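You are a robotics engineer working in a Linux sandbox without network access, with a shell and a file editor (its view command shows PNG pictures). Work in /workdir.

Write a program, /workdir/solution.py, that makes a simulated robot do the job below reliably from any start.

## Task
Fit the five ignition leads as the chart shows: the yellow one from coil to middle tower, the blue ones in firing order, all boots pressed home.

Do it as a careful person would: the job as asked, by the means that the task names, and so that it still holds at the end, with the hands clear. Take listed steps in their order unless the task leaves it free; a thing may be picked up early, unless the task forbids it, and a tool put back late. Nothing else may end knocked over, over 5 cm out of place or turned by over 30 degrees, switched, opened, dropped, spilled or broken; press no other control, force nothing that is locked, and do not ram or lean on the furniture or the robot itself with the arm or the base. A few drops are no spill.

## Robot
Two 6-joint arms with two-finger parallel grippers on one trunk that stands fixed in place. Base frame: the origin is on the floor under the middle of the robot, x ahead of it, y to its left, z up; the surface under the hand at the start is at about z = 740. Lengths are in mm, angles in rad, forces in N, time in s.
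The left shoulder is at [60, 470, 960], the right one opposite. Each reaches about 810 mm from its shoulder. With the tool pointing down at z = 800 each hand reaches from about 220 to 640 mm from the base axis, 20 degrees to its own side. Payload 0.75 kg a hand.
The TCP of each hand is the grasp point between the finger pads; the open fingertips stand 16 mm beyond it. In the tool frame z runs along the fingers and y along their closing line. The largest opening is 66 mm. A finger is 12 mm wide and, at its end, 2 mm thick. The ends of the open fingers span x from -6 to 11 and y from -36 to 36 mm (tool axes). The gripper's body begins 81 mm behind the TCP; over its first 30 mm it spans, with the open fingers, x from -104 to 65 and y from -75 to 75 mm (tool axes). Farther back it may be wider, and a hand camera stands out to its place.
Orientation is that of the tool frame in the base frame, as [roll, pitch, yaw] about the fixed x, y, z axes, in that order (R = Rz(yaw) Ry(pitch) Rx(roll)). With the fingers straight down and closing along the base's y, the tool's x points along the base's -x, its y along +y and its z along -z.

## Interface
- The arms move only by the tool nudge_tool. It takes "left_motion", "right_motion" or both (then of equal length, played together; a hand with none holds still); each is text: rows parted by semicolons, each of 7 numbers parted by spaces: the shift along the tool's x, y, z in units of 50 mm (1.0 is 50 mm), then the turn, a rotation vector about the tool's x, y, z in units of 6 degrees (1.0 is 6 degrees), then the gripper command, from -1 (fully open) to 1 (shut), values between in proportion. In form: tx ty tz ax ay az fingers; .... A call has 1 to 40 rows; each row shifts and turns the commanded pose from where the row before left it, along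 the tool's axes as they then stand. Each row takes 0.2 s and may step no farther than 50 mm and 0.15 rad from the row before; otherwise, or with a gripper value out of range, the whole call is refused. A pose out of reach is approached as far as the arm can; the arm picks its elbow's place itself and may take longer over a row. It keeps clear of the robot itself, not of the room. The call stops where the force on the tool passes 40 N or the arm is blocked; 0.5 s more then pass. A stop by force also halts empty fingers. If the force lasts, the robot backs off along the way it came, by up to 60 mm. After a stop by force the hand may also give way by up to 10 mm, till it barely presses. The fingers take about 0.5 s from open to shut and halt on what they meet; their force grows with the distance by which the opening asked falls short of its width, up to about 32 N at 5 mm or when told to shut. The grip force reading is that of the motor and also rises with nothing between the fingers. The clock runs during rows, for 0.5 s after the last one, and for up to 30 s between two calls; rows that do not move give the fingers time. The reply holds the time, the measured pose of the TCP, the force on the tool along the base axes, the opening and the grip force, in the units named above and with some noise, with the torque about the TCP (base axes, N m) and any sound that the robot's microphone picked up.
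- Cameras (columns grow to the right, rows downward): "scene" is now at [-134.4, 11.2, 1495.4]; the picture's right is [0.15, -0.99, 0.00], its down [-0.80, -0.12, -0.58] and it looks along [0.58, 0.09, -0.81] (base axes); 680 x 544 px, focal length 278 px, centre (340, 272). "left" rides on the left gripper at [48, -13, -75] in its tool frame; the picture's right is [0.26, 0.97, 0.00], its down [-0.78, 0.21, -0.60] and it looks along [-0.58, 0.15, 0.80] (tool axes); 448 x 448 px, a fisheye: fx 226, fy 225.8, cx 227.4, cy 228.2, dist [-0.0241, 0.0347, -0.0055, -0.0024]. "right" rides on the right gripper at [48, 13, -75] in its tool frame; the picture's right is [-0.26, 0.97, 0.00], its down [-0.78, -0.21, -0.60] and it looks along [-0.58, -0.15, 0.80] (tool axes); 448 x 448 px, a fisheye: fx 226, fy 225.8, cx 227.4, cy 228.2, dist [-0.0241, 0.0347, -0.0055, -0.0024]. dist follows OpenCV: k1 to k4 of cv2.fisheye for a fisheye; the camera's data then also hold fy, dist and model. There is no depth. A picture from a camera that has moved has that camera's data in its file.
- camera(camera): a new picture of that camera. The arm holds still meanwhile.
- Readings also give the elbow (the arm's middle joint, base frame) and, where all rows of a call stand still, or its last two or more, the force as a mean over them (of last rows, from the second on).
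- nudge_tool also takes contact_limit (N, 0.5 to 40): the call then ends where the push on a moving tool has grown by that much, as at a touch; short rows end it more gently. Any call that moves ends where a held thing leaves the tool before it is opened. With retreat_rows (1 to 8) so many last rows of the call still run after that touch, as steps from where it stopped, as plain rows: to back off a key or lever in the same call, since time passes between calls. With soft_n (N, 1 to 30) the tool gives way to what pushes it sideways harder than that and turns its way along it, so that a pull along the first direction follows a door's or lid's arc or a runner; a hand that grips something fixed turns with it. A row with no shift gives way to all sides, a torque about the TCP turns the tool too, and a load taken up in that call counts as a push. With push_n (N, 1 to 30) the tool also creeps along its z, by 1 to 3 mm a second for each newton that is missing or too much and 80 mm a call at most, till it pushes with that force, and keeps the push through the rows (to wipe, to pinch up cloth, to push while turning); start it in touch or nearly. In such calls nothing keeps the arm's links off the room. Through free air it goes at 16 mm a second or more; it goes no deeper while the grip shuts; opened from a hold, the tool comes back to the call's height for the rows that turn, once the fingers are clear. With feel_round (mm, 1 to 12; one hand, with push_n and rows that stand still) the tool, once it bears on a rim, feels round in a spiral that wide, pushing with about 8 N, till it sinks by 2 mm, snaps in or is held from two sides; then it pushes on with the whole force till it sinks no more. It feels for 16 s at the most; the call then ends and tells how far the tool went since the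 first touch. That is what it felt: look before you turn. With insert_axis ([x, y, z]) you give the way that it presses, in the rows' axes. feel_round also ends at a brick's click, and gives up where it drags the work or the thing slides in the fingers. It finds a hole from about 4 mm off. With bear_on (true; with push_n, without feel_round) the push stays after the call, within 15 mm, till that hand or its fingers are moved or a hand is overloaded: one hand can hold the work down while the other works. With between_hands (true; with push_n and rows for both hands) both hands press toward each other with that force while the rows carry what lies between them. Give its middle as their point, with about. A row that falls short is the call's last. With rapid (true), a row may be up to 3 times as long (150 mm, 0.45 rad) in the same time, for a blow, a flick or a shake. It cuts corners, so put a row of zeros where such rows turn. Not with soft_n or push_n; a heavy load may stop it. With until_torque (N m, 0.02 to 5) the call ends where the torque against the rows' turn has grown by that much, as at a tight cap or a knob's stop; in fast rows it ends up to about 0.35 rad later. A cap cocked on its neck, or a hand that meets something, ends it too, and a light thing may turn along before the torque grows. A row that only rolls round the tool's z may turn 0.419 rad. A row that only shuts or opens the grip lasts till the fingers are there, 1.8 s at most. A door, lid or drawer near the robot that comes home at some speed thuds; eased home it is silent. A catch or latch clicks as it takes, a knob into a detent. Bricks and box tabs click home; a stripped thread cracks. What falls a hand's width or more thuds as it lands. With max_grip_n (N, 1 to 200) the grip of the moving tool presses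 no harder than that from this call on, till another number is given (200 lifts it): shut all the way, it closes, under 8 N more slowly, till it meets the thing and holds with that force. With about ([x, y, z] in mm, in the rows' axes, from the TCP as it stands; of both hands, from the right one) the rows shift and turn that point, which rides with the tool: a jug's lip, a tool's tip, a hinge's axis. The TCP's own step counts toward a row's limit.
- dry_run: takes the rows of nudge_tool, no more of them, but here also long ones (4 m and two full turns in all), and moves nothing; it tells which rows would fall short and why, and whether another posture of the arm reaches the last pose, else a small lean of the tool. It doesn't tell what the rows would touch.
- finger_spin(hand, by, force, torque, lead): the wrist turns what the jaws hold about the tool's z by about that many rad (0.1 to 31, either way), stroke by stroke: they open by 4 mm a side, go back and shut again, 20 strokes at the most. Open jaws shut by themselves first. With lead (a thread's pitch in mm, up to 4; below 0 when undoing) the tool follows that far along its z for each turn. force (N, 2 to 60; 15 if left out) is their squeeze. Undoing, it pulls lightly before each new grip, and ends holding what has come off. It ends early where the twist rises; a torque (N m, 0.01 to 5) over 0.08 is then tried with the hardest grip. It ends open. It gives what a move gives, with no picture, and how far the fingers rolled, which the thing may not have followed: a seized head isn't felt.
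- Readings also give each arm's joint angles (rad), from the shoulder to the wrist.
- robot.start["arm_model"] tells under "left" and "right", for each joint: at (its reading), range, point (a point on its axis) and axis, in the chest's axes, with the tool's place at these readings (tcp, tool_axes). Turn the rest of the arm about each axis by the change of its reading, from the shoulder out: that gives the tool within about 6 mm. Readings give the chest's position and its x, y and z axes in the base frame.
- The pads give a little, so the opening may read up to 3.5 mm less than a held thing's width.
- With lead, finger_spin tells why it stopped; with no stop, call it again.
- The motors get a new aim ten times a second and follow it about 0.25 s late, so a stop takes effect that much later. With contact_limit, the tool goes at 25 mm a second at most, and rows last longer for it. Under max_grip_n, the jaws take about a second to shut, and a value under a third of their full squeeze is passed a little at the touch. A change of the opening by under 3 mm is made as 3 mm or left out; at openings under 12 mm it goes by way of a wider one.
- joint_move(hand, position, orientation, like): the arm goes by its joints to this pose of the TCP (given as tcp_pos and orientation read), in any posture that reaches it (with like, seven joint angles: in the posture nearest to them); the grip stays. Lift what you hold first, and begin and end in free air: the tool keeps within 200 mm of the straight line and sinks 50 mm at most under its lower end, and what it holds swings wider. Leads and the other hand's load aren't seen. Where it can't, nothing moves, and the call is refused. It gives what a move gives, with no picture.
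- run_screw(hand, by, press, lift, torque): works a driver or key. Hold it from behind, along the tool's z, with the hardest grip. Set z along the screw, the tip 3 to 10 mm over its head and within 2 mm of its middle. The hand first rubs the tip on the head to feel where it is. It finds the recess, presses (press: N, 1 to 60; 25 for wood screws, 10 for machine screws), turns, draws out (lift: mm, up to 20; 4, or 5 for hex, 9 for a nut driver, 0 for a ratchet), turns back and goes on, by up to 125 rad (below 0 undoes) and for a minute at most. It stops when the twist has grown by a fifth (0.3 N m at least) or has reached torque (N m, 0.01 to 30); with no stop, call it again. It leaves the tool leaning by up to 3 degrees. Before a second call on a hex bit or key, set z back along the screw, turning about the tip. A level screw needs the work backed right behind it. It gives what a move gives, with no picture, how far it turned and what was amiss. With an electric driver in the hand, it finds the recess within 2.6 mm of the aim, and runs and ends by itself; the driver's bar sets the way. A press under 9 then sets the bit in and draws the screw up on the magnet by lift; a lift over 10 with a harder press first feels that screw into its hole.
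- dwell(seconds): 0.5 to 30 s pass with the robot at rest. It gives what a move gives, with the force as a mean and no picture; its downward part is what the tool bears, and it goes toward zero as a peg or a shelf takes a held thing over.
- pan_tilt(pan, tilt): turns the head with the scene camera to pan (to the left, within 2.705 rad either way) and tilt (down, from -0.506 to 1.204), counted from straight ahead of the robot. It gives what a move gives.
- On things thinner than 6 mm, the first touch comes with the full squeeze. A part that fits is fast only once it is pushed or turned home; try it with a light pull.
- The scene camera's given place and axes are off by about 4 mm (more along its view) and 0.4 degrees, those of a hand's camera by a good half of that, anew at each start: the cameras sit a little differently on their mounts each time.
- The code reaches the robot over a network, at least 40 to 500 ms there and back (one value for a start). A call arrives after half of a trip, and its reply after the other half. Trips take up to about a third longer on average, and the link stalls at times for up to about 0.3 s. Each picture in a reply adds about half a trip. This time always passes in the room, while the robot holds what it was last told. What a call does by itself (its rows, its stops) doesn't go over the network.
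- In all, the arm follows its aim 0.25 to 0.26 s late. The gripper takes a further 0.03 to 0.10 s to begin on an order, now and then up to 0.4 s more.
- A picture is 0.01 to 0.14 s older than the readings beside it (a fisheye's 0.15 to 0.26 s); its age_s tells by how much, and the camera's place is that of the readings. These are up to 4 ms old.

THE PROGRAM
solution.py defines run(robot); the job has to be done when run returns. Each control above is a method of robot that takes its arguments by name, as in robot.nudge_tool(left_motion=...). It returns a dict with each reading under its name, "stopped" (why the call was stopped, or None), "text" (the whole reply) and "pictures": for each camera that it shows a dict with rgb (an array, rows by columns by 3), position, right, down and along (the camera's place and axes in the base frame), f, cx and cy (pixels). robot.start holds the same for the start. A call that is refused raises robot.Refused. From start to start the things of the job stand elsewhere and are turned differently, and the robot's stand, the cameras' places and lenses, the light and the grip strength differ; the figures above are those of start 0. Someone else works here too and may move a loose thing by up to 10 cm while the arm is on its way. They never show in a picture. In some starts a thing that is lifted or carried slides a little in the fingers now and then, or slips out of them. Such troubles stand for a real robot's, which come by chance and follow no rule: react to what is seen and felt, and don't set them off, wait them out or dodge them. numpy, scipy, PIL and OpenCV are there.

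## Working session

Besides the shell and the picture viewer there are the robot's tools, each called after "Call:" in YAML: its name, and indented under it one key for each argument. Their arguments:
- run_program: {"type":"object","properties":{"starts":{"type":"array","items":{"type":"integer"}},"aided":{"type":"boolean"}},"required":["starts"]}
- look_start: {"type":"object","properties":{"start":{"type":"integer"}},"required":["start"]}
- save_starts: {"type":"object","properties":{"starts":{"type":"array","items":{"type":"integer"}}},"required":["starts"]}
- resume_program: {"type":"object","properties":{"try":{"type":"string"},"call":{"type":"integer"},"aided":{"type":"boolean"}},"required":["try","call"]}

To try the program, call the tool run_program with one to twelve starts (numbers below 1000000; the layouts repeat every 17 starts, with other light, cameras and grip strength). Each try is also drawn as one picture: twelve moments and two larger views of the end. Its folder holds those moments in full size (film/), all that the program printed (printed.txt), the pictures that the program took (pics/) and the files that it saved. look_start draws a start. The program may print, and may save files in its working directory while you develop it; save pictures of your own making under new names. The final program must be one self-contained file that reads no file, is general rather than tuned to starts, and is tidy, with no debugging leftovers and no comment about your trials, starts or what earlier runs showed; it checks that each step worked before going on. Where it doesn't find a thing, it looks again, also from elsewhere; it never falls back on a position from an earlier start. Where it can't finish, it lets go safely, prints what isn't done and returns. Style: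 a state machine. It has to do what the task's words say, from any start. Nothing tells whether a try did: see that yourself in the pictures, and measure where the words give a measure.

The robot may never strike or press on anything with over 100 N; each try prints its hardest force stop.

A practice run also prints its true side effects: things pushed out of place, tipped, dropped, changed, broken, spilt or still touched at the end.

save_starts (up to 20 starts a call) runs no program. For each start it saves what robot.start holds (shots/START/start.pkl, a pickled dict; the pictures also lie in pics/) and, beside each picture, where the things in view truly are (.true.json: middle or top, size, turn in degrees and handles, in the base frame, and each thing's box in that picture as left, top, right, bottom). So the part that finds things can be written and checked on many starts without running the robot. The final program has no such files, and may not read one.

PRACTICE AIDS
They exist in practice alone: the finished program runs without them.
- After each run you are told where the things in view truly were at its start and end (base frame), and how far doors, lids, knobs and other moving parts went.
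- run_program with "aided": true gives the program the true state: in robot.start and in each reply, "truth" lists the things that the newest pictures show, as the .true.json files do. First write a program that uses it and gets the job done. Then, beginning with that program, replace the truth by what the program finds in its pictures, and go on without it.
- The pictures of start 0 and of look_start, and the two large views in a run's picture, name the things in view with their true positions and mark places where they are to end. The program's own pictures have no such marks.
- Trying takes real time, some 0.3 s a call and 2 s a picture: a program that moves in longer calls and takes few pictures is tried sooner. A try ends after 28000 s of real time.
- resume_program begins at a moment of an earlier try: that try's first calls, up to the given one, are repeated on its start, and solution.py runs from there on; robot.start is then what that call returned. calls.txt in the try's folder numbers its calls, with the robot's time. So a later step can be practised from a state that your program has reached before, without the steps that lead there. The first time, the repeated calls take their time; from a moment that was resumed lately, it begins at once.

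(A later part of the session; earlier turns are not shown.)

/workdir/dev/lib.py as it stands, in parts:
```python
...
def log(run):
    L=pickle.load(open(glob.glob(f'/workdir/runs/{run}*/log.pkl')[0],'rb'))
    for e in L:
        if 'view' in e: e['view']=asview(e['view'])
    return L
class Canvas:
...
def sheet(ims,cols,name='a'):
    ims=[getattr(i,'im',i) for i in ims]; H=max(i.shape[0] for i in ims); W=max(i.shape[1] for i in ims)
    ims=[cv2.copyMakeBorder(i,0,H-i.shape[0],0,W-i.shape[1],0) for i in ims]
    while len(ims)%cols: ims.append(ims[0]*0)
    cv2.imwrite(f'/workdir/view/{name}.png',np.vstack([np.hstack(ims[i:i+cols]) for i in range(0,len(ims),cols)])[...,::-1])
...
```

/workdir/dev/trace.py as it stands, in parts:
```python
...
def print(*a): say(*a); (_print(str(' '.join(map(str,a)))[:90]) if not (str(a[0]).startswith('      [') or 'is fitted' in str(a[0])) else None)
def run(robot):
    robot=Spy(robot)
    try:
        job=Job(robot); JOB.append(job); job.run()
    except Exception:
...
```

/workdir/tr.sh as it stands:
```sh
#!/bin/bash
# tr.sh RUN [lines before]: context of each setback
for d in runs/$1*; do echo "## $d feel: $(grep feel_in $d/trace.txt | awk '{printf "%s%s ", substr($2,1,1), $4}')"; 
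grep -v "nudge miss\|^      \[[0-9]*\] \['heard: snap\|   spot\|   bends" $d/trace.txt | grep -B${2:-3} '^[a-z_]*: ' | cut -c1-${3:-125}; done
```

Call:
run_program:
  starts: [3,6,7,13]
  aided: true

```text
start 3: the program ran to its end; ended at 1113 s after 748 calls; force stops 0; side effects: none; picture: runs/025_start3/film.png
truly, at the start (base frame, mm): blue plug lead middle [352.0, -140.0, 744.0]; plug boot middle [340.0, 140.0, 749.0], turned -177.0 degrees; tower boot middle [366.0, -414.0, 748.0], turned -176.0 degrees; blue plug lead middle [367.0, 92.0, 744.0]; plug boot middle [369.0, 333.0, 749.0], turned 180.0 degrees; tower boot middle [365.0, -142.0, 748.0], turned 180.0 degrees; blue plug lead middle [424.0, -84.0, 745.0]; plug boot middle [431.0, 155.0, 749.0], turned 171.0 degrees; tower boot middle [472.0, -310.0, 749.0], turned -165.0 degrees; blue plug lead middle [484.0, 129.0, 745.0]; plug boot middle [509.0, 323.0, 749.0], turned 173.0 degrees; tower boot middle [461.0, -59.0, 748.0], turned 173.0 degrees; yellow coil lead middle [466.0, -336.0, 745.0]; tower boot middle [446.0, -193.0, 748.0], turned -171.0 degrees; tower boot middle [486.0, -478.0, 748.0], turned -172.0 degrees
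truly, at the end (base frame, mm): blue plug lead middle [605.0, 19.0, 955.0]; plug boot middle [575.0, 175.0, 821.0], turned -158.0 degrees; tower boot middle [600.0, -155.0, 846.0], turned 21.0 degrees; blue plug lead middle [600.0, -86.0, 951.0]; plug boot middle [575.0, 15.0, 821.0], turned -171.0 degrees; tower boot middle [600.0, -205.0, 846.0], turned 22.0 degrees; blue plug lead middle [577.0, -30.0, 946.0]; plug boot middle [575.0, 95.0, 821.0], turned 157.0 degrees; tower boot middle [550.0, -155.0, 846.0], turned 69.0 degrees; blue plug lead middle [565.0, -130.0, 936.0]; plug boot middle [575.0, -65.0, 821.0], turned 176.0 degrees; tower boot middle [550.0, -205.0, 846.0], turned 21.0 degrees; yellow coil lead middle [592.0, -242.0, 923.0]; tower boot middle [580.0, -292.0, 858.0], turned -86.0 degrees; tower boot middle [575.0, -180.0, 846.0], turned 22.0 degrees
seat_first: the boot does not go into tower 1

start 6: the program ran to its end; ended at 966 s after 581 calls; force stops 0; side effects: none; picture: runs/025_start6/film.png
truly, at the start (base frame, mm): blue plug lead middle [331.0, -86.0, 744.0]; plug boot middle [314.0, 194.0, 749.0], turned -177.0 degrees; tower boot middle [348.0, -360.0, 748.0], turned -177.0 degrees; blue plug lead middle [388.0, 82.0, 744.0]; plug boot middle [395.0, 323.0, 749.0], turned 178.0 degrees; tower boot middle [381.0, -152.0, 748.0], turned 178.0 degrees; blue plug lead middle [405.0, -193.0, 744.0]; plug boot middle [416.0, 48.0, 749.0], turned 177.0 degrees; tower boot middle [394.0, -427.0, 748.0], turned 177.0 degrees; blue plug lead middle [471.0, 107.0, 745.0]; plug boot middle [479.0, 303.0, 749.0], turned 178.0 degrees; tower boot middle [463.0, -82.0, 748.0], turned 178.0 degrees; yellow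 coil lead middle [486.0, -345.0, 745.0]; tower boot middle [460.0, -204.0, 748.0], turned -169.0 degrees; tower boot middle [512.0, -487.0, 748.0], turned -170.0 degrees
truly, at the end (base frame, mm): blue plug lead middle [599.0, -30.0, 956.0]; plug boot middle [575.0, 125.0, 821.0], turned -156.0 degrees; tower boot middle [600.0, -205.0, 846.0], turned 42.0 degrees; blue plug lead middle [580.0, -75.0, 945.0]; plug boot middle [575.0, 45.0, 821.0], turned -171.0 degrees; tower boot middle [550.0, -205.0, 846.0], turned 23.0 degrees; blue plug lead middle [601.0, -138.0, 951.0]; plug boot middle [575.0, -35.0, 821.0], turned 171.0 degrees; tower boot middle [600.0, -255.0, 846.0], turned 14.0 degrees; blue plug lead middle [568.0, -180.0, 936.0]; plug boot middle [575.0, -115.0, 821.0], turned -160.0 degrees; tower boot middle [550.0, -255.0, 846.0], turned 18.0 degrees; yellow coil lead middle [587.0, -289.0, 926.0]; tower boot middle [580.0, -342.0, 858.0], turned -70.0 degrees; tower boot middle [575.0, -230.0, 846.0], turned 19.0 degrees

start 7: the program ran to its end; ended at 1151 s after 602 calls; force stops 0; side effects: ig lead2 b on the floor; ig lead2 a is still touched; picture: runs/025_start7/film.png
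truly, at the start (base frame, mm): blue plug lead middle [288.0, -205.0, 744.0]; plug boot middle [283.0, 76.0, 749.0], turned -179.0 degrees; tower boot middle [295.0, -479.0, 748.0], turned -179.0 degrees; blue plug lead middle [290.0, -5.0, 747.0]; plug boot middle [286.0, 233.0, 749.0], turned -173.0 degrees; tower boot middle [235.0, -229.0, 748.0], turned 153.0 degrees; blue plug lead middle [353.0, -164.0, 744.0]; plug boot middle [356.0, 77.0, 749.0], turned 179.0 degrees; tower boot middle [347.0, -397.0, 748.0], turned 176.0 degrees; blue plug lead middle [439.0, 80.0, 745.0]; plug boot middle [462.0, 275.0, 749.0], turned 173.0 degrees; tower boot middle [417.0, -108.0, 748.0], turned 173.0 degrees; yellow coil lead middle [402.0, -377.0, 745.0]; tower boot middle [392.0, -233.0, 748.0], turned -176.0 degrees; tower boot middle [412.0, -520.0, 748.0], turned -176.0 degrees; wiring chart middle [747.0, -96.0, 873.0], turned -98.0 degrees
truly, at the end (base frame, mm): blue plug lead middle [547.0, -29.0, 957.0]; plug boot middle [525.0, 125.0, 821.0], turned -172.0 degrees; tower boot middle [550.0, -205.0, 846.0], turned 60.0 degrees; blue plug lead middle [147.0, 279.0, 50.0]; plug boot middle [80.0, 79.0, 160.0], turned 93.0 degrees; blue plug lead middle [550.0, -136.0, 950.0]; plug boot middle [525.0, -35.0, 821.0], turned -153.0 degrees; tower boot middle [550.0, -255.0, 846.0], turned 19.0 degrees; blue plug lead middle [361.0, 269.0, 745.0]; plug boot middle [360.0, 464.0, 749.0], turned -177.0 degrees; tower boot middle [363.0, 80.0, 748.0], turned -177.0 degrees; yellow coil lead middle [538.0, -289.0, 925.0]; tower boot middle [525.0, -230.0, 846.0], turned -149.0 degrees; tower boot middle [530.0, -342.0, 858.0], turned 97.0 degrees
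catch: no boot hangs where the length of the lead would put it
catch: no boot hangs where the length of the lead would put it
catch: no boot hangs where the length of the lead would put it
catch: no boot hangs where the length of the lead would put it
catch: no boot hangs where the length of the lead would put it
catch: no boot hangs where the length of the lead would put it
catch: no boot hangs where the length of the lead would put it
catch: no boot hangs where the length of the lead would put it
not done: lead 2, lead 4

start 13: the program ran to its end; ended at 1013 s after 654 calls; force stops 0; side effects: none; picture: runs/025_start13/film.png
truly, at the start (base frame, mm): blue plug lead middle [359.0, -150.0, 748.0]; plug boot middle [468.0, 102.0, 756.0], turned -33.0 degrees; tower boot middle [330.0, -418.0, 748.0], turned -180.0 degrees; blue plug lead middle [341.0, 50.0, 744.0]; plug boot middle [319.0, 289.0, 749.0], turned -177.0 degrees; tower boot middle [356.0, -184.0, 748.0], turned 180.0 degrees; blue plug lead middle [392.0, -160.0, 744.0]; plug boot middle [399.0, 81.0, 749.0], turned 179.0 degrees; tower boot middle [384.0, -394.0, 748.0], turned 178.0 degrees; blue plug lead middle [466.0, 126.0, 745.0]; plug boot middle [476.0, 321.0, 749.0], turned 177.0 degrees; tower boot middle [455.0, -63.0, 748.0], turned 177.0 degrees; yellow coil lead middle [468.0, -333.0, 745.0]; tower boot middle [472.0, -189.0, 748.0], turned 178.0 degrees; tower boot middle [464.0, -477.0, 748.0], turned 178.0 degrees
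truly, at the end (base frame, mm): blue plug lead middle [603.0, 19.0, 956.0]; plug boot middle [575.0, 175.0, 821.0], turned 161.0 degrees; tower boot middle [600.0, -155.0, 846.0], turned 67.0 degrees; blue plug lead middle [600.0, -86.0, 951.0]; plug boot middle [575.0, 15.0, 821.0], turned -172.0 degrees; tower boot middle [600.0, -205.0, 846.0], turned 23.0 degrees; blue plug lead middle [578.0, -23.0, 945.0]; plug boot middle [575.0, 95.0, 821.0], turned -156.0 degrees; tower boot middle [550.0, -155.0, 846.0], turned 34.0 degrees; blue plug lead middle [565.0, -133.0, 936.0]; plug boot middle [575.0, -65.0, 821.0], turned 172.0 degrees; tower boot middle [550.0, -205.0, 846.0], turned 22.0 degrees; yellow coil lead middle [591.0, -243.0, 922.0]; tower boot middle [575.0, -180.0, 846.0], turned -158.0 degrees; tower boot middle [580.0, -292.0, 858.0], turned 100.0 degrees
seat_first: the boot does not go into tower 4
```

```bash
cd /workdir; ./tr.sh 025 3 | head -100; python3 dev/hop.py 025 | tail -4
```

```text
## runs/025_start13 feel: T27 T11 T15 T7 T12 T22 T17 T18 F52 F52 T51 T10 
   feel_in False nudges 52
   gauge [27.42  1.35 18.82] 30.7 0.51
   feel_in False nudges 52
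seat_first: the boot does not go into tower 4
## runs/025_start3 feel: F63 F59 F72 T43 T8 T15 T5 T11 T5 T27 T5 T44 T9 
   feel_in False nudges 63
   gauge [26.67 -0.44 25.26] 28.7 0.74
   feel_in False nudges 59
seat_first: the boot does not go into tower 1
## runs/025_start6 feel: F80 T24 T9 T15 T10 T5 T4 T29 T6 T19 T9 
## runs/025_start7 feel: T35 T29 T6 T9 T4 T10 
   watch [ 29.71 -47.84  -6.11] 0.16
   watch [49.3  31.88 -9.45] 0.49
   watch [31.62 50.94 -7.06] 0.5
catch: no boot hangs where the length of the lead would put it
--
   watch [ 27.71  41.51 -25.72] 0.45
   watch [49.83 31.55 -9.72] 0.49
   watch [30.87 51.12 -7.14] 0.51
catch: no boot hangs where the length of the lead would put it
--
   watch [50.69 55.44 -9.65] -0.04
   watch [48.82 31.62 -9.68] 0.49
   watch [28.27 49.11 -6.97] 0.48
catch: no boot hangs where the length of the lead would put it
--
   watch [49.94 54.32 -9.53] -0.06
   watch [47.43 28.44  5.17] -0.02
   watch [30.99 50.9  -6.98] 0.5
catch: no boot hangs where the length of the lead would put it
--
   watch [51.28 55.23 -9.53] -0.04
   watch [48.86 31.99 -9.27] 0.47
   watch [23.58 47.09 -6.75] 0.47
catch: no boot hangs where the length of the lead would put it
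--
   watch [ 44.29  55.72 -25.12] 0.34
   watch [49.1  32.22 -9.16] 0.46
   watch [22.5  46.95 -6.86] 0.42
catch: no boot hangs where the length of the lead would put it
--
   watch [51.56 56.66 -9.77] 0.14
   watch [49.46 31.95 -9.89] 0.49
   watch [31.27 50.52 -7.1 ] 0.5
catch: no boot hangs where the length of the lead would put it
--
   watch [ 52.5   57.19 -10.05] 0.21
   watch [48.07 30.53 -9.53] 0.45
   watch [32.26 51.64 -7.1 ] 0.51
catch: no boot hangs where the length of the lead would put it
('tower', 'right') 18 [-1.14  0.33] [0.49 0.27]
('plug', 'left') 13 [-0.15 -0.27] [0.77 0.41]
('coil', 'right') 4 [-0.34 -0.67] [0.83 0.56]
('plug', 'right') 1 [-0.8   0.89] [0. 0.]
```

```bash
cd /workdir
grep -v 'nudge miss' runs/025_start7/trace.txt | grep '==\|chose\|thud' | cut -c1-100 | head -30; cd dev; python3 - <<'EOF'
from lib import *
L=log('025_start7'); S=[e for e in L if e['tag']=='scene']
print([(e.get('after'),e.get('n')) for e in S[:14]])
sheet([Canvas(e['view'],1.8,(340,-120,780),(118,70)) for e in S[:12]],3)
EOF
```

```text
== survey ['lead 1'] call 0 t 0
== choose ['lead 1'] call 24 t 64.1
   chose right tower [ 280.5 -482.5  748.3] 32 bend 132
== pick ['lead 1'] call 26 t 65.1
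== hang ['lead 1'] call 40 t 90.7
      [42] ['heard: thud, thud']
== catch ['lead 1'] call 44 t 106.3
== carry ['lead 1'] call 56 t 127.0
== seat_first ['lead 1'] call 58 t 133.5
== seat_second ['lead 1'] call 113 t 210.1
== choose ['lead 3'] call 155 t 262.1
   chose right tower [ 333.  -402.   748.3] 32 bend 111
== pick ['lead 3'] call 157 t 267.2
== hang ['lead 3'] call 169 t 289.4
== catch ['lead 3'] call 173 t 303.5
== carry ['lead 3'] call 186 t 326.0
== seat_first ['lead 3'] call 188 t 332.1
== seat_second ['lead 3'] call 206 t 361.3
== choose ['coil lead'] call 234 t 399.1
   chose right tower [ 380.5 -242.5  748.3] 32 bend 111
== pick ['coil lead'] call 236 t 404.2
== hang ['coil lead'] call 249 t 427.7
== catch ['coil lead'] call 254 t 450.5
== carry ['coil lead'] call 263 t 469.4
== seat_first ['coil lead'] call 265 t 473.9
== pass_on ['coil lead'] call 288 t 506.3
== seat_second ['coil lead'] call 305 t 546.0
== choose ['lead 2'] call 326 t 575.7
   chose left plug [458.  263.  748.3] 18 bend 77
== pick ['lead 2'] call 328 t 582.4
[(None, 26), ('hang', None), ('carry', None), ('seat_first', None), ('seat_second', None), (None, 157), ('hang', None), ('carry', None), ('seat_first', None), ('seat_second', None), (None, 236), ('hang', None), ('carry', None), ('seat_first', None)]
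```

View /workdir/view/a.png

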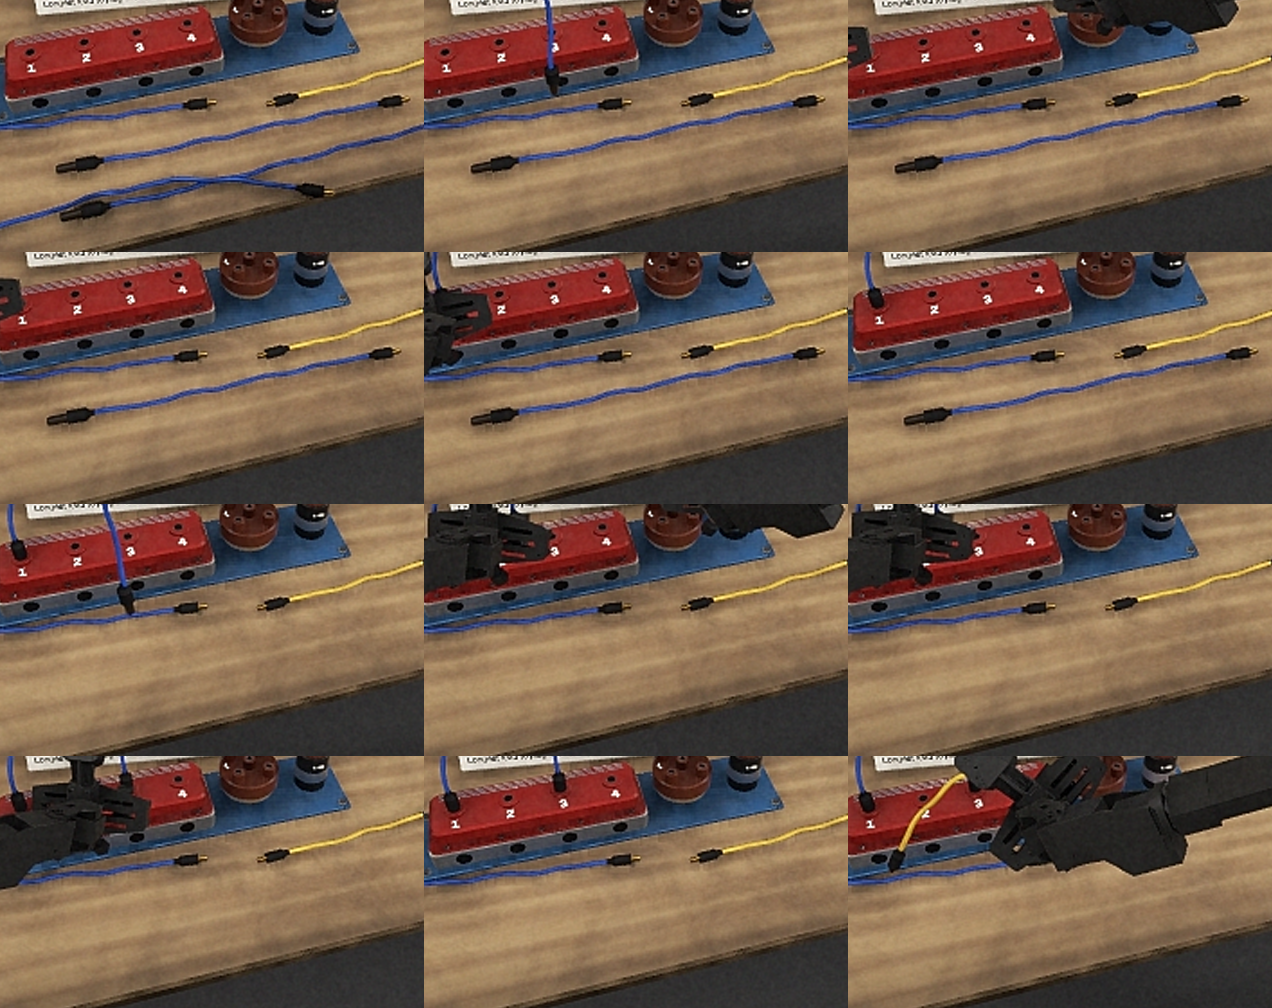

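```bash
cd /workdir && wc -l parts/*.py && cat build.sh && ls dev runs
```

```text
  182 parts/1_base.py
  143 parts/2_engine.py
  280 parts/3_boots.py
  286 parts/4_arms.py
  555 parts/5_job.py
 1446 total
#!/bin/bash
# build.sh [dev files...]
cd /workdir; cat parts/*.py > solution.py; for f in "$@"; do cat dev/$f.py >> solution.py; done; python3 -m py_compile solution.py
dev:
b1.py
b2.py
b3.py
b4.py
d1.py
d2.py
d3.py
d4.py
d5.py
d6.py
e0.py
e1.py
e2.py
f1.py
f2.py
g1.py
g2.py
h1.py
hooks.py
hop.py
k1.py
lib.py
o1.py
p1.py
p2.py
p3.py
pr.py
r2.py
rod.py
s1.py
s2.py
surv.py
t1.py
trace.py
v1.py
v2.py
v3.py
x1.py
x2.py
x3.py
x4.py
x5.py

runs:
002_start0
003_start0
004_start0
005_start0
006_start0
007_start0
008_start0
009_start0
010_start0
010_start1
010_start2
010_start3
011_start1
011_start3
012_start1
013_start0
013_start1
013_start2
013_start3
013_start4
013_start5
013_start6
013_start7
013_start8
014_start10
014_start11
014_start12
014_start13
014_start14
014_start15
014_start16
014_start9
015_start0
016_start0
017_start0
018_start0
019_start0
020_start0
021_start0
021_start1
021_start2
022_start2
022_start3
022_start4
022_start5
023_start5
024_start5
025_start13
025_start3
025_start6
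025_start7
```

```bash
cd /workdir && cat parts/5_job.py | head -480
```

```text
# ---------------------------------------------------------------- the job

# The far towers come first, then the middle one, then the near ones: the fingers come from the near side.
ORDER = ('lead 1', 'lead 3', 'coil lead', 'lead 2', 'lead 4')
DIP = rad(33)           # how far the fingers lean toward the tip of a boot that they take
CABLE_DIP = rad(10)     # the same for a hand that takes the cable behind the boot
LEAN = rad(35)          # how far the upper boot of a hanging lead leans toward the other hand
# For each kind of lower boot: how far to the side it then hangs, and how much of the cable the arch takes up.
ARCHES = {('tower', 'blue'): (140, 100), ('plug', 'blue'): (115, 90), ('tower', 'yellow'): (167, 143)}
PUSHES = (4, 9, 13, 17, 21, 24, 27, 30)
PATIENCE = 30           # so many setbacks end the attempt
# Views of the engine for each arm: the TCP in the engine's frame, the azimuth and the dip in degrees.
SURVEY = {'left': (((-120, 270, 1000), -10, 80), ((-55, 330, 905), -5, 60), ((-30, 225, 895), -15, 42),
                   ((-20, 430, 910), -75, 65), ((-190, 230, 890), -15, 58)),
          'right': (((-95, 50, 980), 20, 80), ((-45, 0, 920), 5, 62), ((-25, 0, 895), -8, 42),
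                    ((-50, -150, 930), 70, 70), ((-190, 20, 890), 5, 58))}


def holes_of(lead):
    """The hole that is filled first, by the right hand, and the other one."""
    return ('middle tower', 'coil') if lead == 'coil lead' else (f'tower {lead[-1]}', f'plug {lead[-1]}')


def kind_for(hole):
    return 'plug' if hole.startswith('plug') else 'tower'


class Job:
    """The state machine: each state is a method that gives the next one."""

    def __init__(self, robot):
        self.rig = Rig(robot)
        self.left, self.right = self.rig.arms
        self.todo = list(ORDER)
        self.seated = set()
        self.surveyed = False
        self.holder = None      # the arm that lifts the lead
        self.target = None      # the boot that it is to take
        self.misses = []        # where a boot could not be picked up
        self.setbacks = 0
        self.strikes = 0        # setbacks since a boot was last picked up or seated
        self.pans = itertools.cycle((0, .4, -.4))

    @property
    def engine(self):
        return self.rig.engine

    @property
    def lead(self):
        return self.todo[0]

    @property
    def busy(self):
        """The arms that hold a boot."""
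        return [arm for arm in self.rig.arms if arm.held]

    @property
    def lane(self):
        """The x of the line before the engine over which leads are handled."""
        return min(self.engine.state[0] - 150, 380)

    def run(self):
        state = self.survey
        while state:
            try:
                state = state()
            except Setback as trouble:
                print(f'{state.__name__}: {trouble}')
                self.setbacks += 1
                self.strikes += 1
                state = self.recover if self.setbacks < PATIENCE else self.give_up

    # ------------------------------------------------------------ finding the engine

    def park(self, *arms):
        self.rig.follow({arm: arm.path(np.array([300, 380 * arm.sign, 1050.]), facing(0, rad(90))) for arm in arms})

    def look_elsewhere(self, trouble):
        """Turns the head for the next look, and gives the setback to be raised."""
        self.rig.call('pan_tilt', pan=next(self.pans), tilt=.92)
        return Setback(trouble)

    def within_reach(self, arm, local, azimuth, dip):
        """A pose given in the engine's frame and in degrees, drawn toward the shoulder as far as need be."""
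        place, axes = self.engine.at(local), facing(rad(azimuth), rad(dip))
        for _ in range(40):
            if arm.slack(place, axes) < .1:
                place = place - 10 * heading(arm.radial(place))
        return place, axes

    def survey(self):
        """Finds the engine, and calibrates each arm against it."""
        rig = self.rig
        self.park(*rig.arms)
        rig.engine, rig.sightings = Engine.find(rig.scene()), []
        if rig.engine is None:
            raise self.look_elsewhere('the engine is not in sight')
        for arm in rig.arms:
            marks = 0
            for k, pose in enumerate(SURVEY[arm.side]):
                rig.move(arm, *self.within_reach(arm, *pose), rest=1)
                marks += len(rig.calibrate(arm, rig.look(arm), widely=k < 2))
            self.park(arm)
            if marks < 18:
                raise self.look_elsewhere(f'the {arm.side} hand found too few marks on the engine')
        self.surveyed = True
        return self.choose

    def table_map(self):
        """The table in a new picture of the scene, lined up with the engine as the hands found it."""
        view = self.rig.scene()
        seen = Engine.find(view)
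        if seen and norm(seen.at(0 * UP) - self.engine.at(0 * UP)) < 35:
            middle, twist = 150 * LEFT, self.engine.axes @ seen.axes.T
            view.place, view.axes = self.engine.at(middle) + twist @ (view.place - seen.at(middle)), twist @ view.axes
        return TableMap(view, self.engine)

    # ------------------------------------------------------------ from the table into both hands

    def pick_pose(self, boot, tilt):
        axes = grip_axes(unit(across(boot.axis, UP)), -UP, tilt)
        return boot.waist - axes @ (2, 0, 10), axes

    def pick_tilt(self, arm, boot):
        """The best tilt with which an arm can take a boot off the table; None if it cannot."""
        for tilt in rad([32, 26, 18, 8, -5, -20]):
            place, axes = self.pick_pose(boot, tilt)
            if (min(arm.slack(place + height * UP, axes) for height in (-5, 60, 120)) > .08
                    and arm.room(place, axes, self.engine) > 8):
                return tilt
        return None

    def owner(self, boot, arm):
        """The arm on whose side a boot belongs, if the given arm has it."""
        return arm if boot.colour == 'yellow' else self.left if boot.kind == 'plug' else self.right

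    def choose(self):
        """Decides which end of the next lead is picked up, and by which hand."""
        self.park(*self.rig.arms)
        if not self.todo:
            return self.inspect
        table = self.table_map()
        options = []
        for chance, boot in table.ends_of(self.lead, self.todo):
            for arm in self.rig.arms:
                tilt = self.pick_tilt(arm, boot)
                if tilt is not None:
                    own = self.owner(boot, arm) is arm
                    stays = tilt > rad(22) and not (arm is self.left and self.passes_on())
                    tried = sum(norm(boot.waist - miss) < 25 for miss in self.misses)
                    worth = 4 * chance + boot.likeness + 2 * own + .7 * stays + .5 * tilt
                    options.append((worth - 2 * crowding(table.view, boot) - 1.5 * tried, arm, boot))
        if not options:
            raise self.look_elsewhere(f'no boot of {self.lead} is in sight and in reach')
        _, self.holder, self.target = max(options, key=lambda option: option[0])
        return self.pick

    def pick(self):
        """Takes the chosen boot off the table."""
        rig, arm, boot = self.rig, self.holder, self.target
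        tilt = self.pick_tilt(arm, boot)
        self.misses.append(boot.waist)
        arm.opening = 66
        for height, reach in ((120, 30), (60, 6)):
            place, axes = self.pick_pose(boot, tilt)
            rig.move(arm, place + height * UP, axes, rest=1)
            boot = find_lying(boot, [rig.look(arm)], self.engine.table, reach)
            tilt = self.pick_tilt(arm, boot)
            if boot.likeness < .72 or tilt is None:
                raise Setback('the boot is not where it was seen')
        place, axes = self.pick_pose(boot, tilt)
        arm.opening = 2 * boot.radius + 15
        rig.move(arm, place + 20 * UP, axes, .6)
        rig.settle(arm, place + 8 * UP, axes, 1.2)
        for height in range(5, -9, -2):
            above = rig.nudge(arm, place + height * UP, axes)[2] - place[2]
            if height + 1.6 < above < 2.5:
                break
        if above > 5:
            raise Setback('the fingers do not get down to the table')
        self.grip(arm, boot)
        rig.move(arm, place + 70 * UP, axes, .5)
        self.misses.pop()
        self.strikes = 0
        return self.hang

    def grip(self, arm, boot, by_cable=False):
        """Shuts the fingers on a boot, or on its cable, and checks what they hold."""
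        self.rig.jaws(arm, 0)
        width = arm.width
        if not -4.5 < width - (CABLE_WIDTH if by_cable else 2 * boot.radius) < 1.5:
            self.rig.jaws(arm, 2 * boot.radius + 15)
            raise Setback(f'the {arm.side} fingers shut to {width} mm, so not on the lead')
        boot = boot.relative_to(*arm.pose())
        arm.held = Boot(boot.kind, boot.colour, across(boot.tip, LEFT), across(boot.axis, LEFT))
        arm.held_width = width

    def let_go(self, arm):
        """Opens the fingers and draws them back."""
        self.rig.jaws(arm, 2 * arm.held.radius + 13)
        arm.held = None
        place, axes = arm.pose()
        self.rig.move(arm, place - 60 * axes[:, 2], axes, .5)

    def passes_on(self):
        """Whether the left hand cannot reach the lead's second hole, and has to pass that end on."""
        return self.lead == 'coil lead' or self.approach(self.left, holes_of(self.lead)[1]) is None

    def dangle(self):
        """The holder's pose for letting the lead arch toward the other hand, and how the lower boot then hangs."""
        arm, length = self.holder, CABLES[self.lead]
        way = -arm.sign * LEFT
        kind = 'plug' if (arm.held.kind, arm.held.colour) == ('tower', 'blue') else 'tower'
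        reach, lost = ARCHES[kind, arm.held.colour]
        root = np.array([self.lane, 0, self.engine.table + 140]) + (180 - .45 * length) * way
        lower = Boot(kind, arm.held.colour, root, .4 * np.exp((240 - length) / 90) * way - UP)
        lower.tip = lower.at(-lower.length)
        root = root - reach * way + (length - lost) * UP
        axis = -np.sin(LEAN) * way - np.cos(LEAN) * UP
        return *arm.holding(root + arm.held.length * axis, arm.outward(root), axis), lower

    def lift(self, arm):
        """Lifts the lead by one end till it hangs free.

        The boot stays level till its cable leads the right way, so that this passes under the gripper.
        """
        self.holder = arm
        place, axes, _ = self.dangle()
        if norm(arm.pose()[0] - place) > 30:
            way_up = np.array([place[0] - 50, place[1] + 60 * arm.sign, max(place[2] - 200, 940)])
            self.rig.move(arm, way_up, grip_axes(arm.sign * LEFT, AHEAD - 2 * UP, rad(15)), .7)
        self.rig.move(arm, place, axes, .3)

    def hang(self):
        if self.owner(self.holder.held, self.holder) is not self.holder:
            return self.lay_down
        self.lift(self.holder)
        return self.catch

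    def watch(self, arm, boot, reach):
        """Looks for a hanging boot within reach of a place till it is still; gives it and the last picture."""
        steps = np.linspace(-reach, reach, 37)
        shifts = grid(steps, steps, steps[5:-5])
        last = None
        for _ in range(12):
            view = self.rig.look(arm)
            ways = [turn(lean * unit(boot.waist - view.place)) @ boot.axis for lean in rad([0, -12, 12, -24, 24])]
            found = boot.search([view], shifts, ways).fit([view], steady=rad(5))
            if found.likeness < .5 or last and norm(view.pixels(found.waist) - view.pixels(last.waist)) < 1.5:
                break
            last = found
            self.rig.call('dwell', seconds=.7)
        return found, view

    def find_hanging(self, arm, boot, azimuth, reach):
        """Locates a boot that hangs in the air by two clear views of it; None if there are none."""
        rig, axes, views = self.rig, facing(azimuth, DIP), []
        steps = np.arange(-18, 18.1, 1.5)
        arm.opening = 66
        for aside, above in ((0, 25), (20, 0), (-20, 0), (35, 45), (-35, 45)):
            stand = about_z(azimuth) @ (-45 if views else -80, aside * arm.sign, above)
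            rig.move(arm, boot.waist + stand, axes, .6 if views else 1, rest=1)
            if views:
                pair = [views[0], rig.look(arm)]
                found = boot.search(pair, grid(steps, steps, steps / 2), [boot.axis]).fit(pair, steady=rad(2))
                if found.likeness > .75:
                    return found
            else:
                found, view = self.watch(arm, boot, reach)
                if found.likeness > .72:
                    boot, views = found, [view]
        return None

    def take(self, arm, boot, azimuth, by_cable=False):
        """Takes an upright boot from the side; or its cable, so that the other hand can take the boot."""
        axes = grip_axes(boot.axis, heading(azimuth), CABLE_DIP if by_cable else DIP)
        place = boot.at(boot.length + 28) if by_cable else boot.waist - axes @ (2, 0, 5)
        arm.opening = 2 * boot.radius + 16
        self.rig.move(arm, place - 35 * heading(azimuth), axes, .6)
        self.rig.settle(arm, place, axes, 1.2)
        self.grip(arm, boot, by_cable)

    def catch(self):
        """The free hand takes the lower end."""
        arm, lower = self.rig.other(self.holder), self.dangle()[2]
        azimuth = arm.outward(lower.tip)
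        boot = self.find_hanging(arm, lower, azimuth, 50)
        if boot is None:
            self.strikes += 1
            raise Setback('no boot hangs where the length of the lead would put it')
        self.take(arm, boot, azimuth, by_cable=arm is self.left and self.passes_on())
        if self.holder.held.axis[2] < np.sin(rad(22)) or self.holder is self.left and self.passes_on():
            return self.turn_over
        return self.carry

    def turn_over(self):
        """Hangs the lead from the other hand, so that the first can take its end anew."""
        arm = self.holder
        self.holder = self.rig.other(arm)
        place, axes, lower = self.dangle()
        self.rig.follow({self.holder: self.holder.path(place, axes, .6),
                         arm: arm.path(*arm.holding(lower.tip, arm.outward(lower.tip), lower.axis), .6)})
        self.let_go(arm)
        return self.catch

    # ------------------------------------------------------------ into the holes

    def approach(self, arm, hole):
        """The azimuth from which an arm best comes to a hole; None if it cannot."""
        wish = rad(70) if hole == 'coil' else 0.
        best, waist = (.04, None), self.engine.mark(hole) + 18 * UP
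        for azimuth in wish + rad(np.arange(-30, 31, 5)):
            slack = min(arm.slack(waist + height * UP, facing(azimuth, DIP)) for height in (-25, 50))
            inward = arm.sign * (azimuth - arm.radial(waist)) < 0
            if inward == bool(wish):
                best = max(best, (min(slack, .3) * (1 - .3 * abs(azimuth - wish)), azimuth), key=lambda pair: pair[0])
        return best[1]

    def carry(self):
        """Brings both ends before their holes."""
        first, second = holes_of(self.lead)
        if self.passes_on():
            tip = self.engine.at((-75, 140, 835))
            azimuth = self.left.outward(tip)
        else:
            tip, azimuth = self.engine.mark(second) + (-40, 45, 45), self.approach(self.left, second)
        self.rig.follow({self.left: self.left.path(*self.left.holding(tip, azimuth), .7),
                         self.right: self.right.path(*self.right.holding(self.engine.mark(first) + (-60, 0, 55),
                                                                         self.approach(self.right, first)), .7)})
        return self.seat_first

    def gauge(self, arm):
        """Measures how the boot sits in the fingers; gives the picture."""
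        view = self.rig.look(arm)
        boot = find_held(arm.held, view.from_tool(*arm.pose(view.posture)))
        if boot.likeness < .3:
            raise Setback(f'the boot is not to be made out in the {arm.side} fingers')
        if boot.likeness > .45:
            arm.held = boot
        if not arm.holds_well():
            raise Setback(f'the boot has shifted too far in the {arm.side} fingers')
        return view

    def feel_in(self, arm, mouth, azimuth):
        """Sets the boot's nose down on the likeliest places for a hole till it sinks in; tells if it did."""
        rig, steps = self.rig, np.arange(-5, 5.1, .25)
        spots = grid(steps, steps, [0])
        odds = (1 + norm(spots / (1.1, .8, 1), axis=1) ** 2 / 3) ** -2.5
        spots = mouth + spots @ about_z(azimuth).T
        for _ in range(9):
            aim = spots[cv2.GaussianBlur(odds.reshape(len(steps), -1), (0, 0), 3).argmax()]
            rig.settle(arm, *arm.holding(aim + 3 * UP, azimuth))
            for depth, force, due in ((1, 0, -9), (5, 0, 1.8), (9, 3, 2.2), (10, 9, 6.5)):
                rig.nudge(arm, *arm.holding(aim - depth * UP, azimuth), -force * UP)
                miss = arm.boot().tip - mouth
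                if -miss[2] > 6.5:
                    return True
                if -miss[2] < due:
                    break
            odds *= 1 - .85 * np.exp(-(norm(across(mouth + miss - spots, UP), axis=1) / 1.1) ** 4)
            rig.nudge(arm, *arm.holding(aim + 4 * UP, azimuth))
        return False

    def push(self, arm, azimuth, forces):
        """Pushes the boot down till it clicks, with the next of the forces whenever it does not give."""
        rig, forces = self.rig, list(forces)
        tip = start = arm.boot().tip
        try:
            while forces and not rig.clicked and tip[2] > start[2] - arm.held.nose:
                rig.nudge(arm, *arm.holding(np.r_[start[:2], tip[2] - 3], azimuth), -forces[0] * UP)
                last, tip = tip, arm.boot().tip
                if tip[2] > last[2] - 2:
                    forces.pop(0)
        except Setback:
            if not arm.holds_well():
                raise
        rig.relax(arm)

    def press_home(self, arm, azimuth):
        """Presses a boot that is in its hole till it clicks, which it does only when it stands straight.

        Between pushes the fingers open, so that it can right itself.
        """
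        rig = self.rig
        for hardest in (5, 6, 7, 8):
            self.push(arm, azimuth, PUSHES[:hardest])
            if not rig.clicked:
                rig.jaws(arm, 2 * arm.held.radius + 5)
            if rig.clicked:
                return True
            self.grip(arm, arm.boot())
        return rig.clicked

    def seat(self, arm, hole):
        """Steers the held boot into a hole, presses it home and lets go."""
        rig, mouth, azimuth = self.rig, self.engine.mark(hole), self.approach(arm, hole)
        rig.clicked = False
        for height in (42, 30):
            rig.move(arm, *arm.holding(mouth + height * UP, azimuth), .7, rest=1)
            for _, place in self.engine.spots(self.gauge(arm), hole, 4)[:1]:
                mouth = place
            rig.move(arm, *arm.holding(mouth + 10 * UP, azimuth), .5)
            if self.feel_in(arm, mouth, azimuth):
                break
        else:
            raise Setback(f'the boot does not go into {hole}')
        if not self.press_home(arm, azimuth):
            raise Setback(f'the boot did not click into {hole}')
        self.seated.add(hole)
        self.strikes = 0
        self.let_go(arm)

    def seat_first(self):
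        self.seat(self.right, holes_of(self.lead)[0])
        if self.passes_on():
            return self.pass_on
        self.park(self.right)
        return self.seat_second

    def pass_on(self):
        """The right hand takes the boot that hangs under the left fingers."""
        rig, left, right = self.rig, self.left, self.right
        tip = self.engine.at((-120, 80, 835))
        azimuth = max(right.radial(tip) + rad(45), rad(80))
        rig.move(right, self.engine.at((-150, -70, 960)), right.pose()[1])
        rig.move(right, self.engine.at((-150, -70, 930)), facing(azimuth, DIP))
        rig.move(left, *left.holding(tip, left.outward(tip)), .5)
        boot = self.find_hanging(right, left.boot(), azimuth, 25)
        if boot is None:
            raise Setback('the boot under the left fingers is not to be seen')
        self.take(right, boot, azimuth)
        self.let_go(left)
        self.park(left)
        return self.seat_second

    def seat_second(self):
        hole, arm = holes_of(self.lead)[1], self.busy[-1]
        if hole == 'coil':
            self.rig.move(arm, *arm.holding(self.engine.at((-95, -60, 880)), self.approach(arm, hole)), .6)
        self.seat(arm, hole)
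        print(f'{self.todo.pop(0)} is fitted')
        return self.choose

    def inspect(self):
        return None

    # ------------------------------------------------------------ after a setback

    def recover(self):
        """Finds out what the hands still hold, draws them clear, and goes on from there."""
        rig = self.rig
        rig.call('dwell', seconds=1)
        for arm in self.busy:
            if arm.width < 2:
                arm.held = None
        for arm in rig.arms:
            if not arm.held:
                rig.jaws(arm, max(arm.opening, 32))
            place, axes = arm.pose()
            if place[2] < 930:
                rig.move(arm, place + (45 * UP if arm.held else -60 * axes[:, 2]), axes, .5)
        if not self.surveyed:
            return self.survey
        if not self.todo:
            return self.choose
        plugged = self.seated.intersection(holes_of(self.lead))
        if len(plugged) == 2:
            self.todo.pop(0)
            return self.choose
        if not self.busy:
            return self.unplug if plugged else self.choose
        if self.strikes > 2 or not all(arm.holds_well() for arm in self.busy):
            return self.lay_down
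        if plugged:
            if len(self.busy) == 2:
                self.let_go(self.left)
                self.park(self.left)
            return self.pass_on if self.left.held and self.passes_on() else self.seat_second
        if len(self.busy) == 2:
            return self.carry
```

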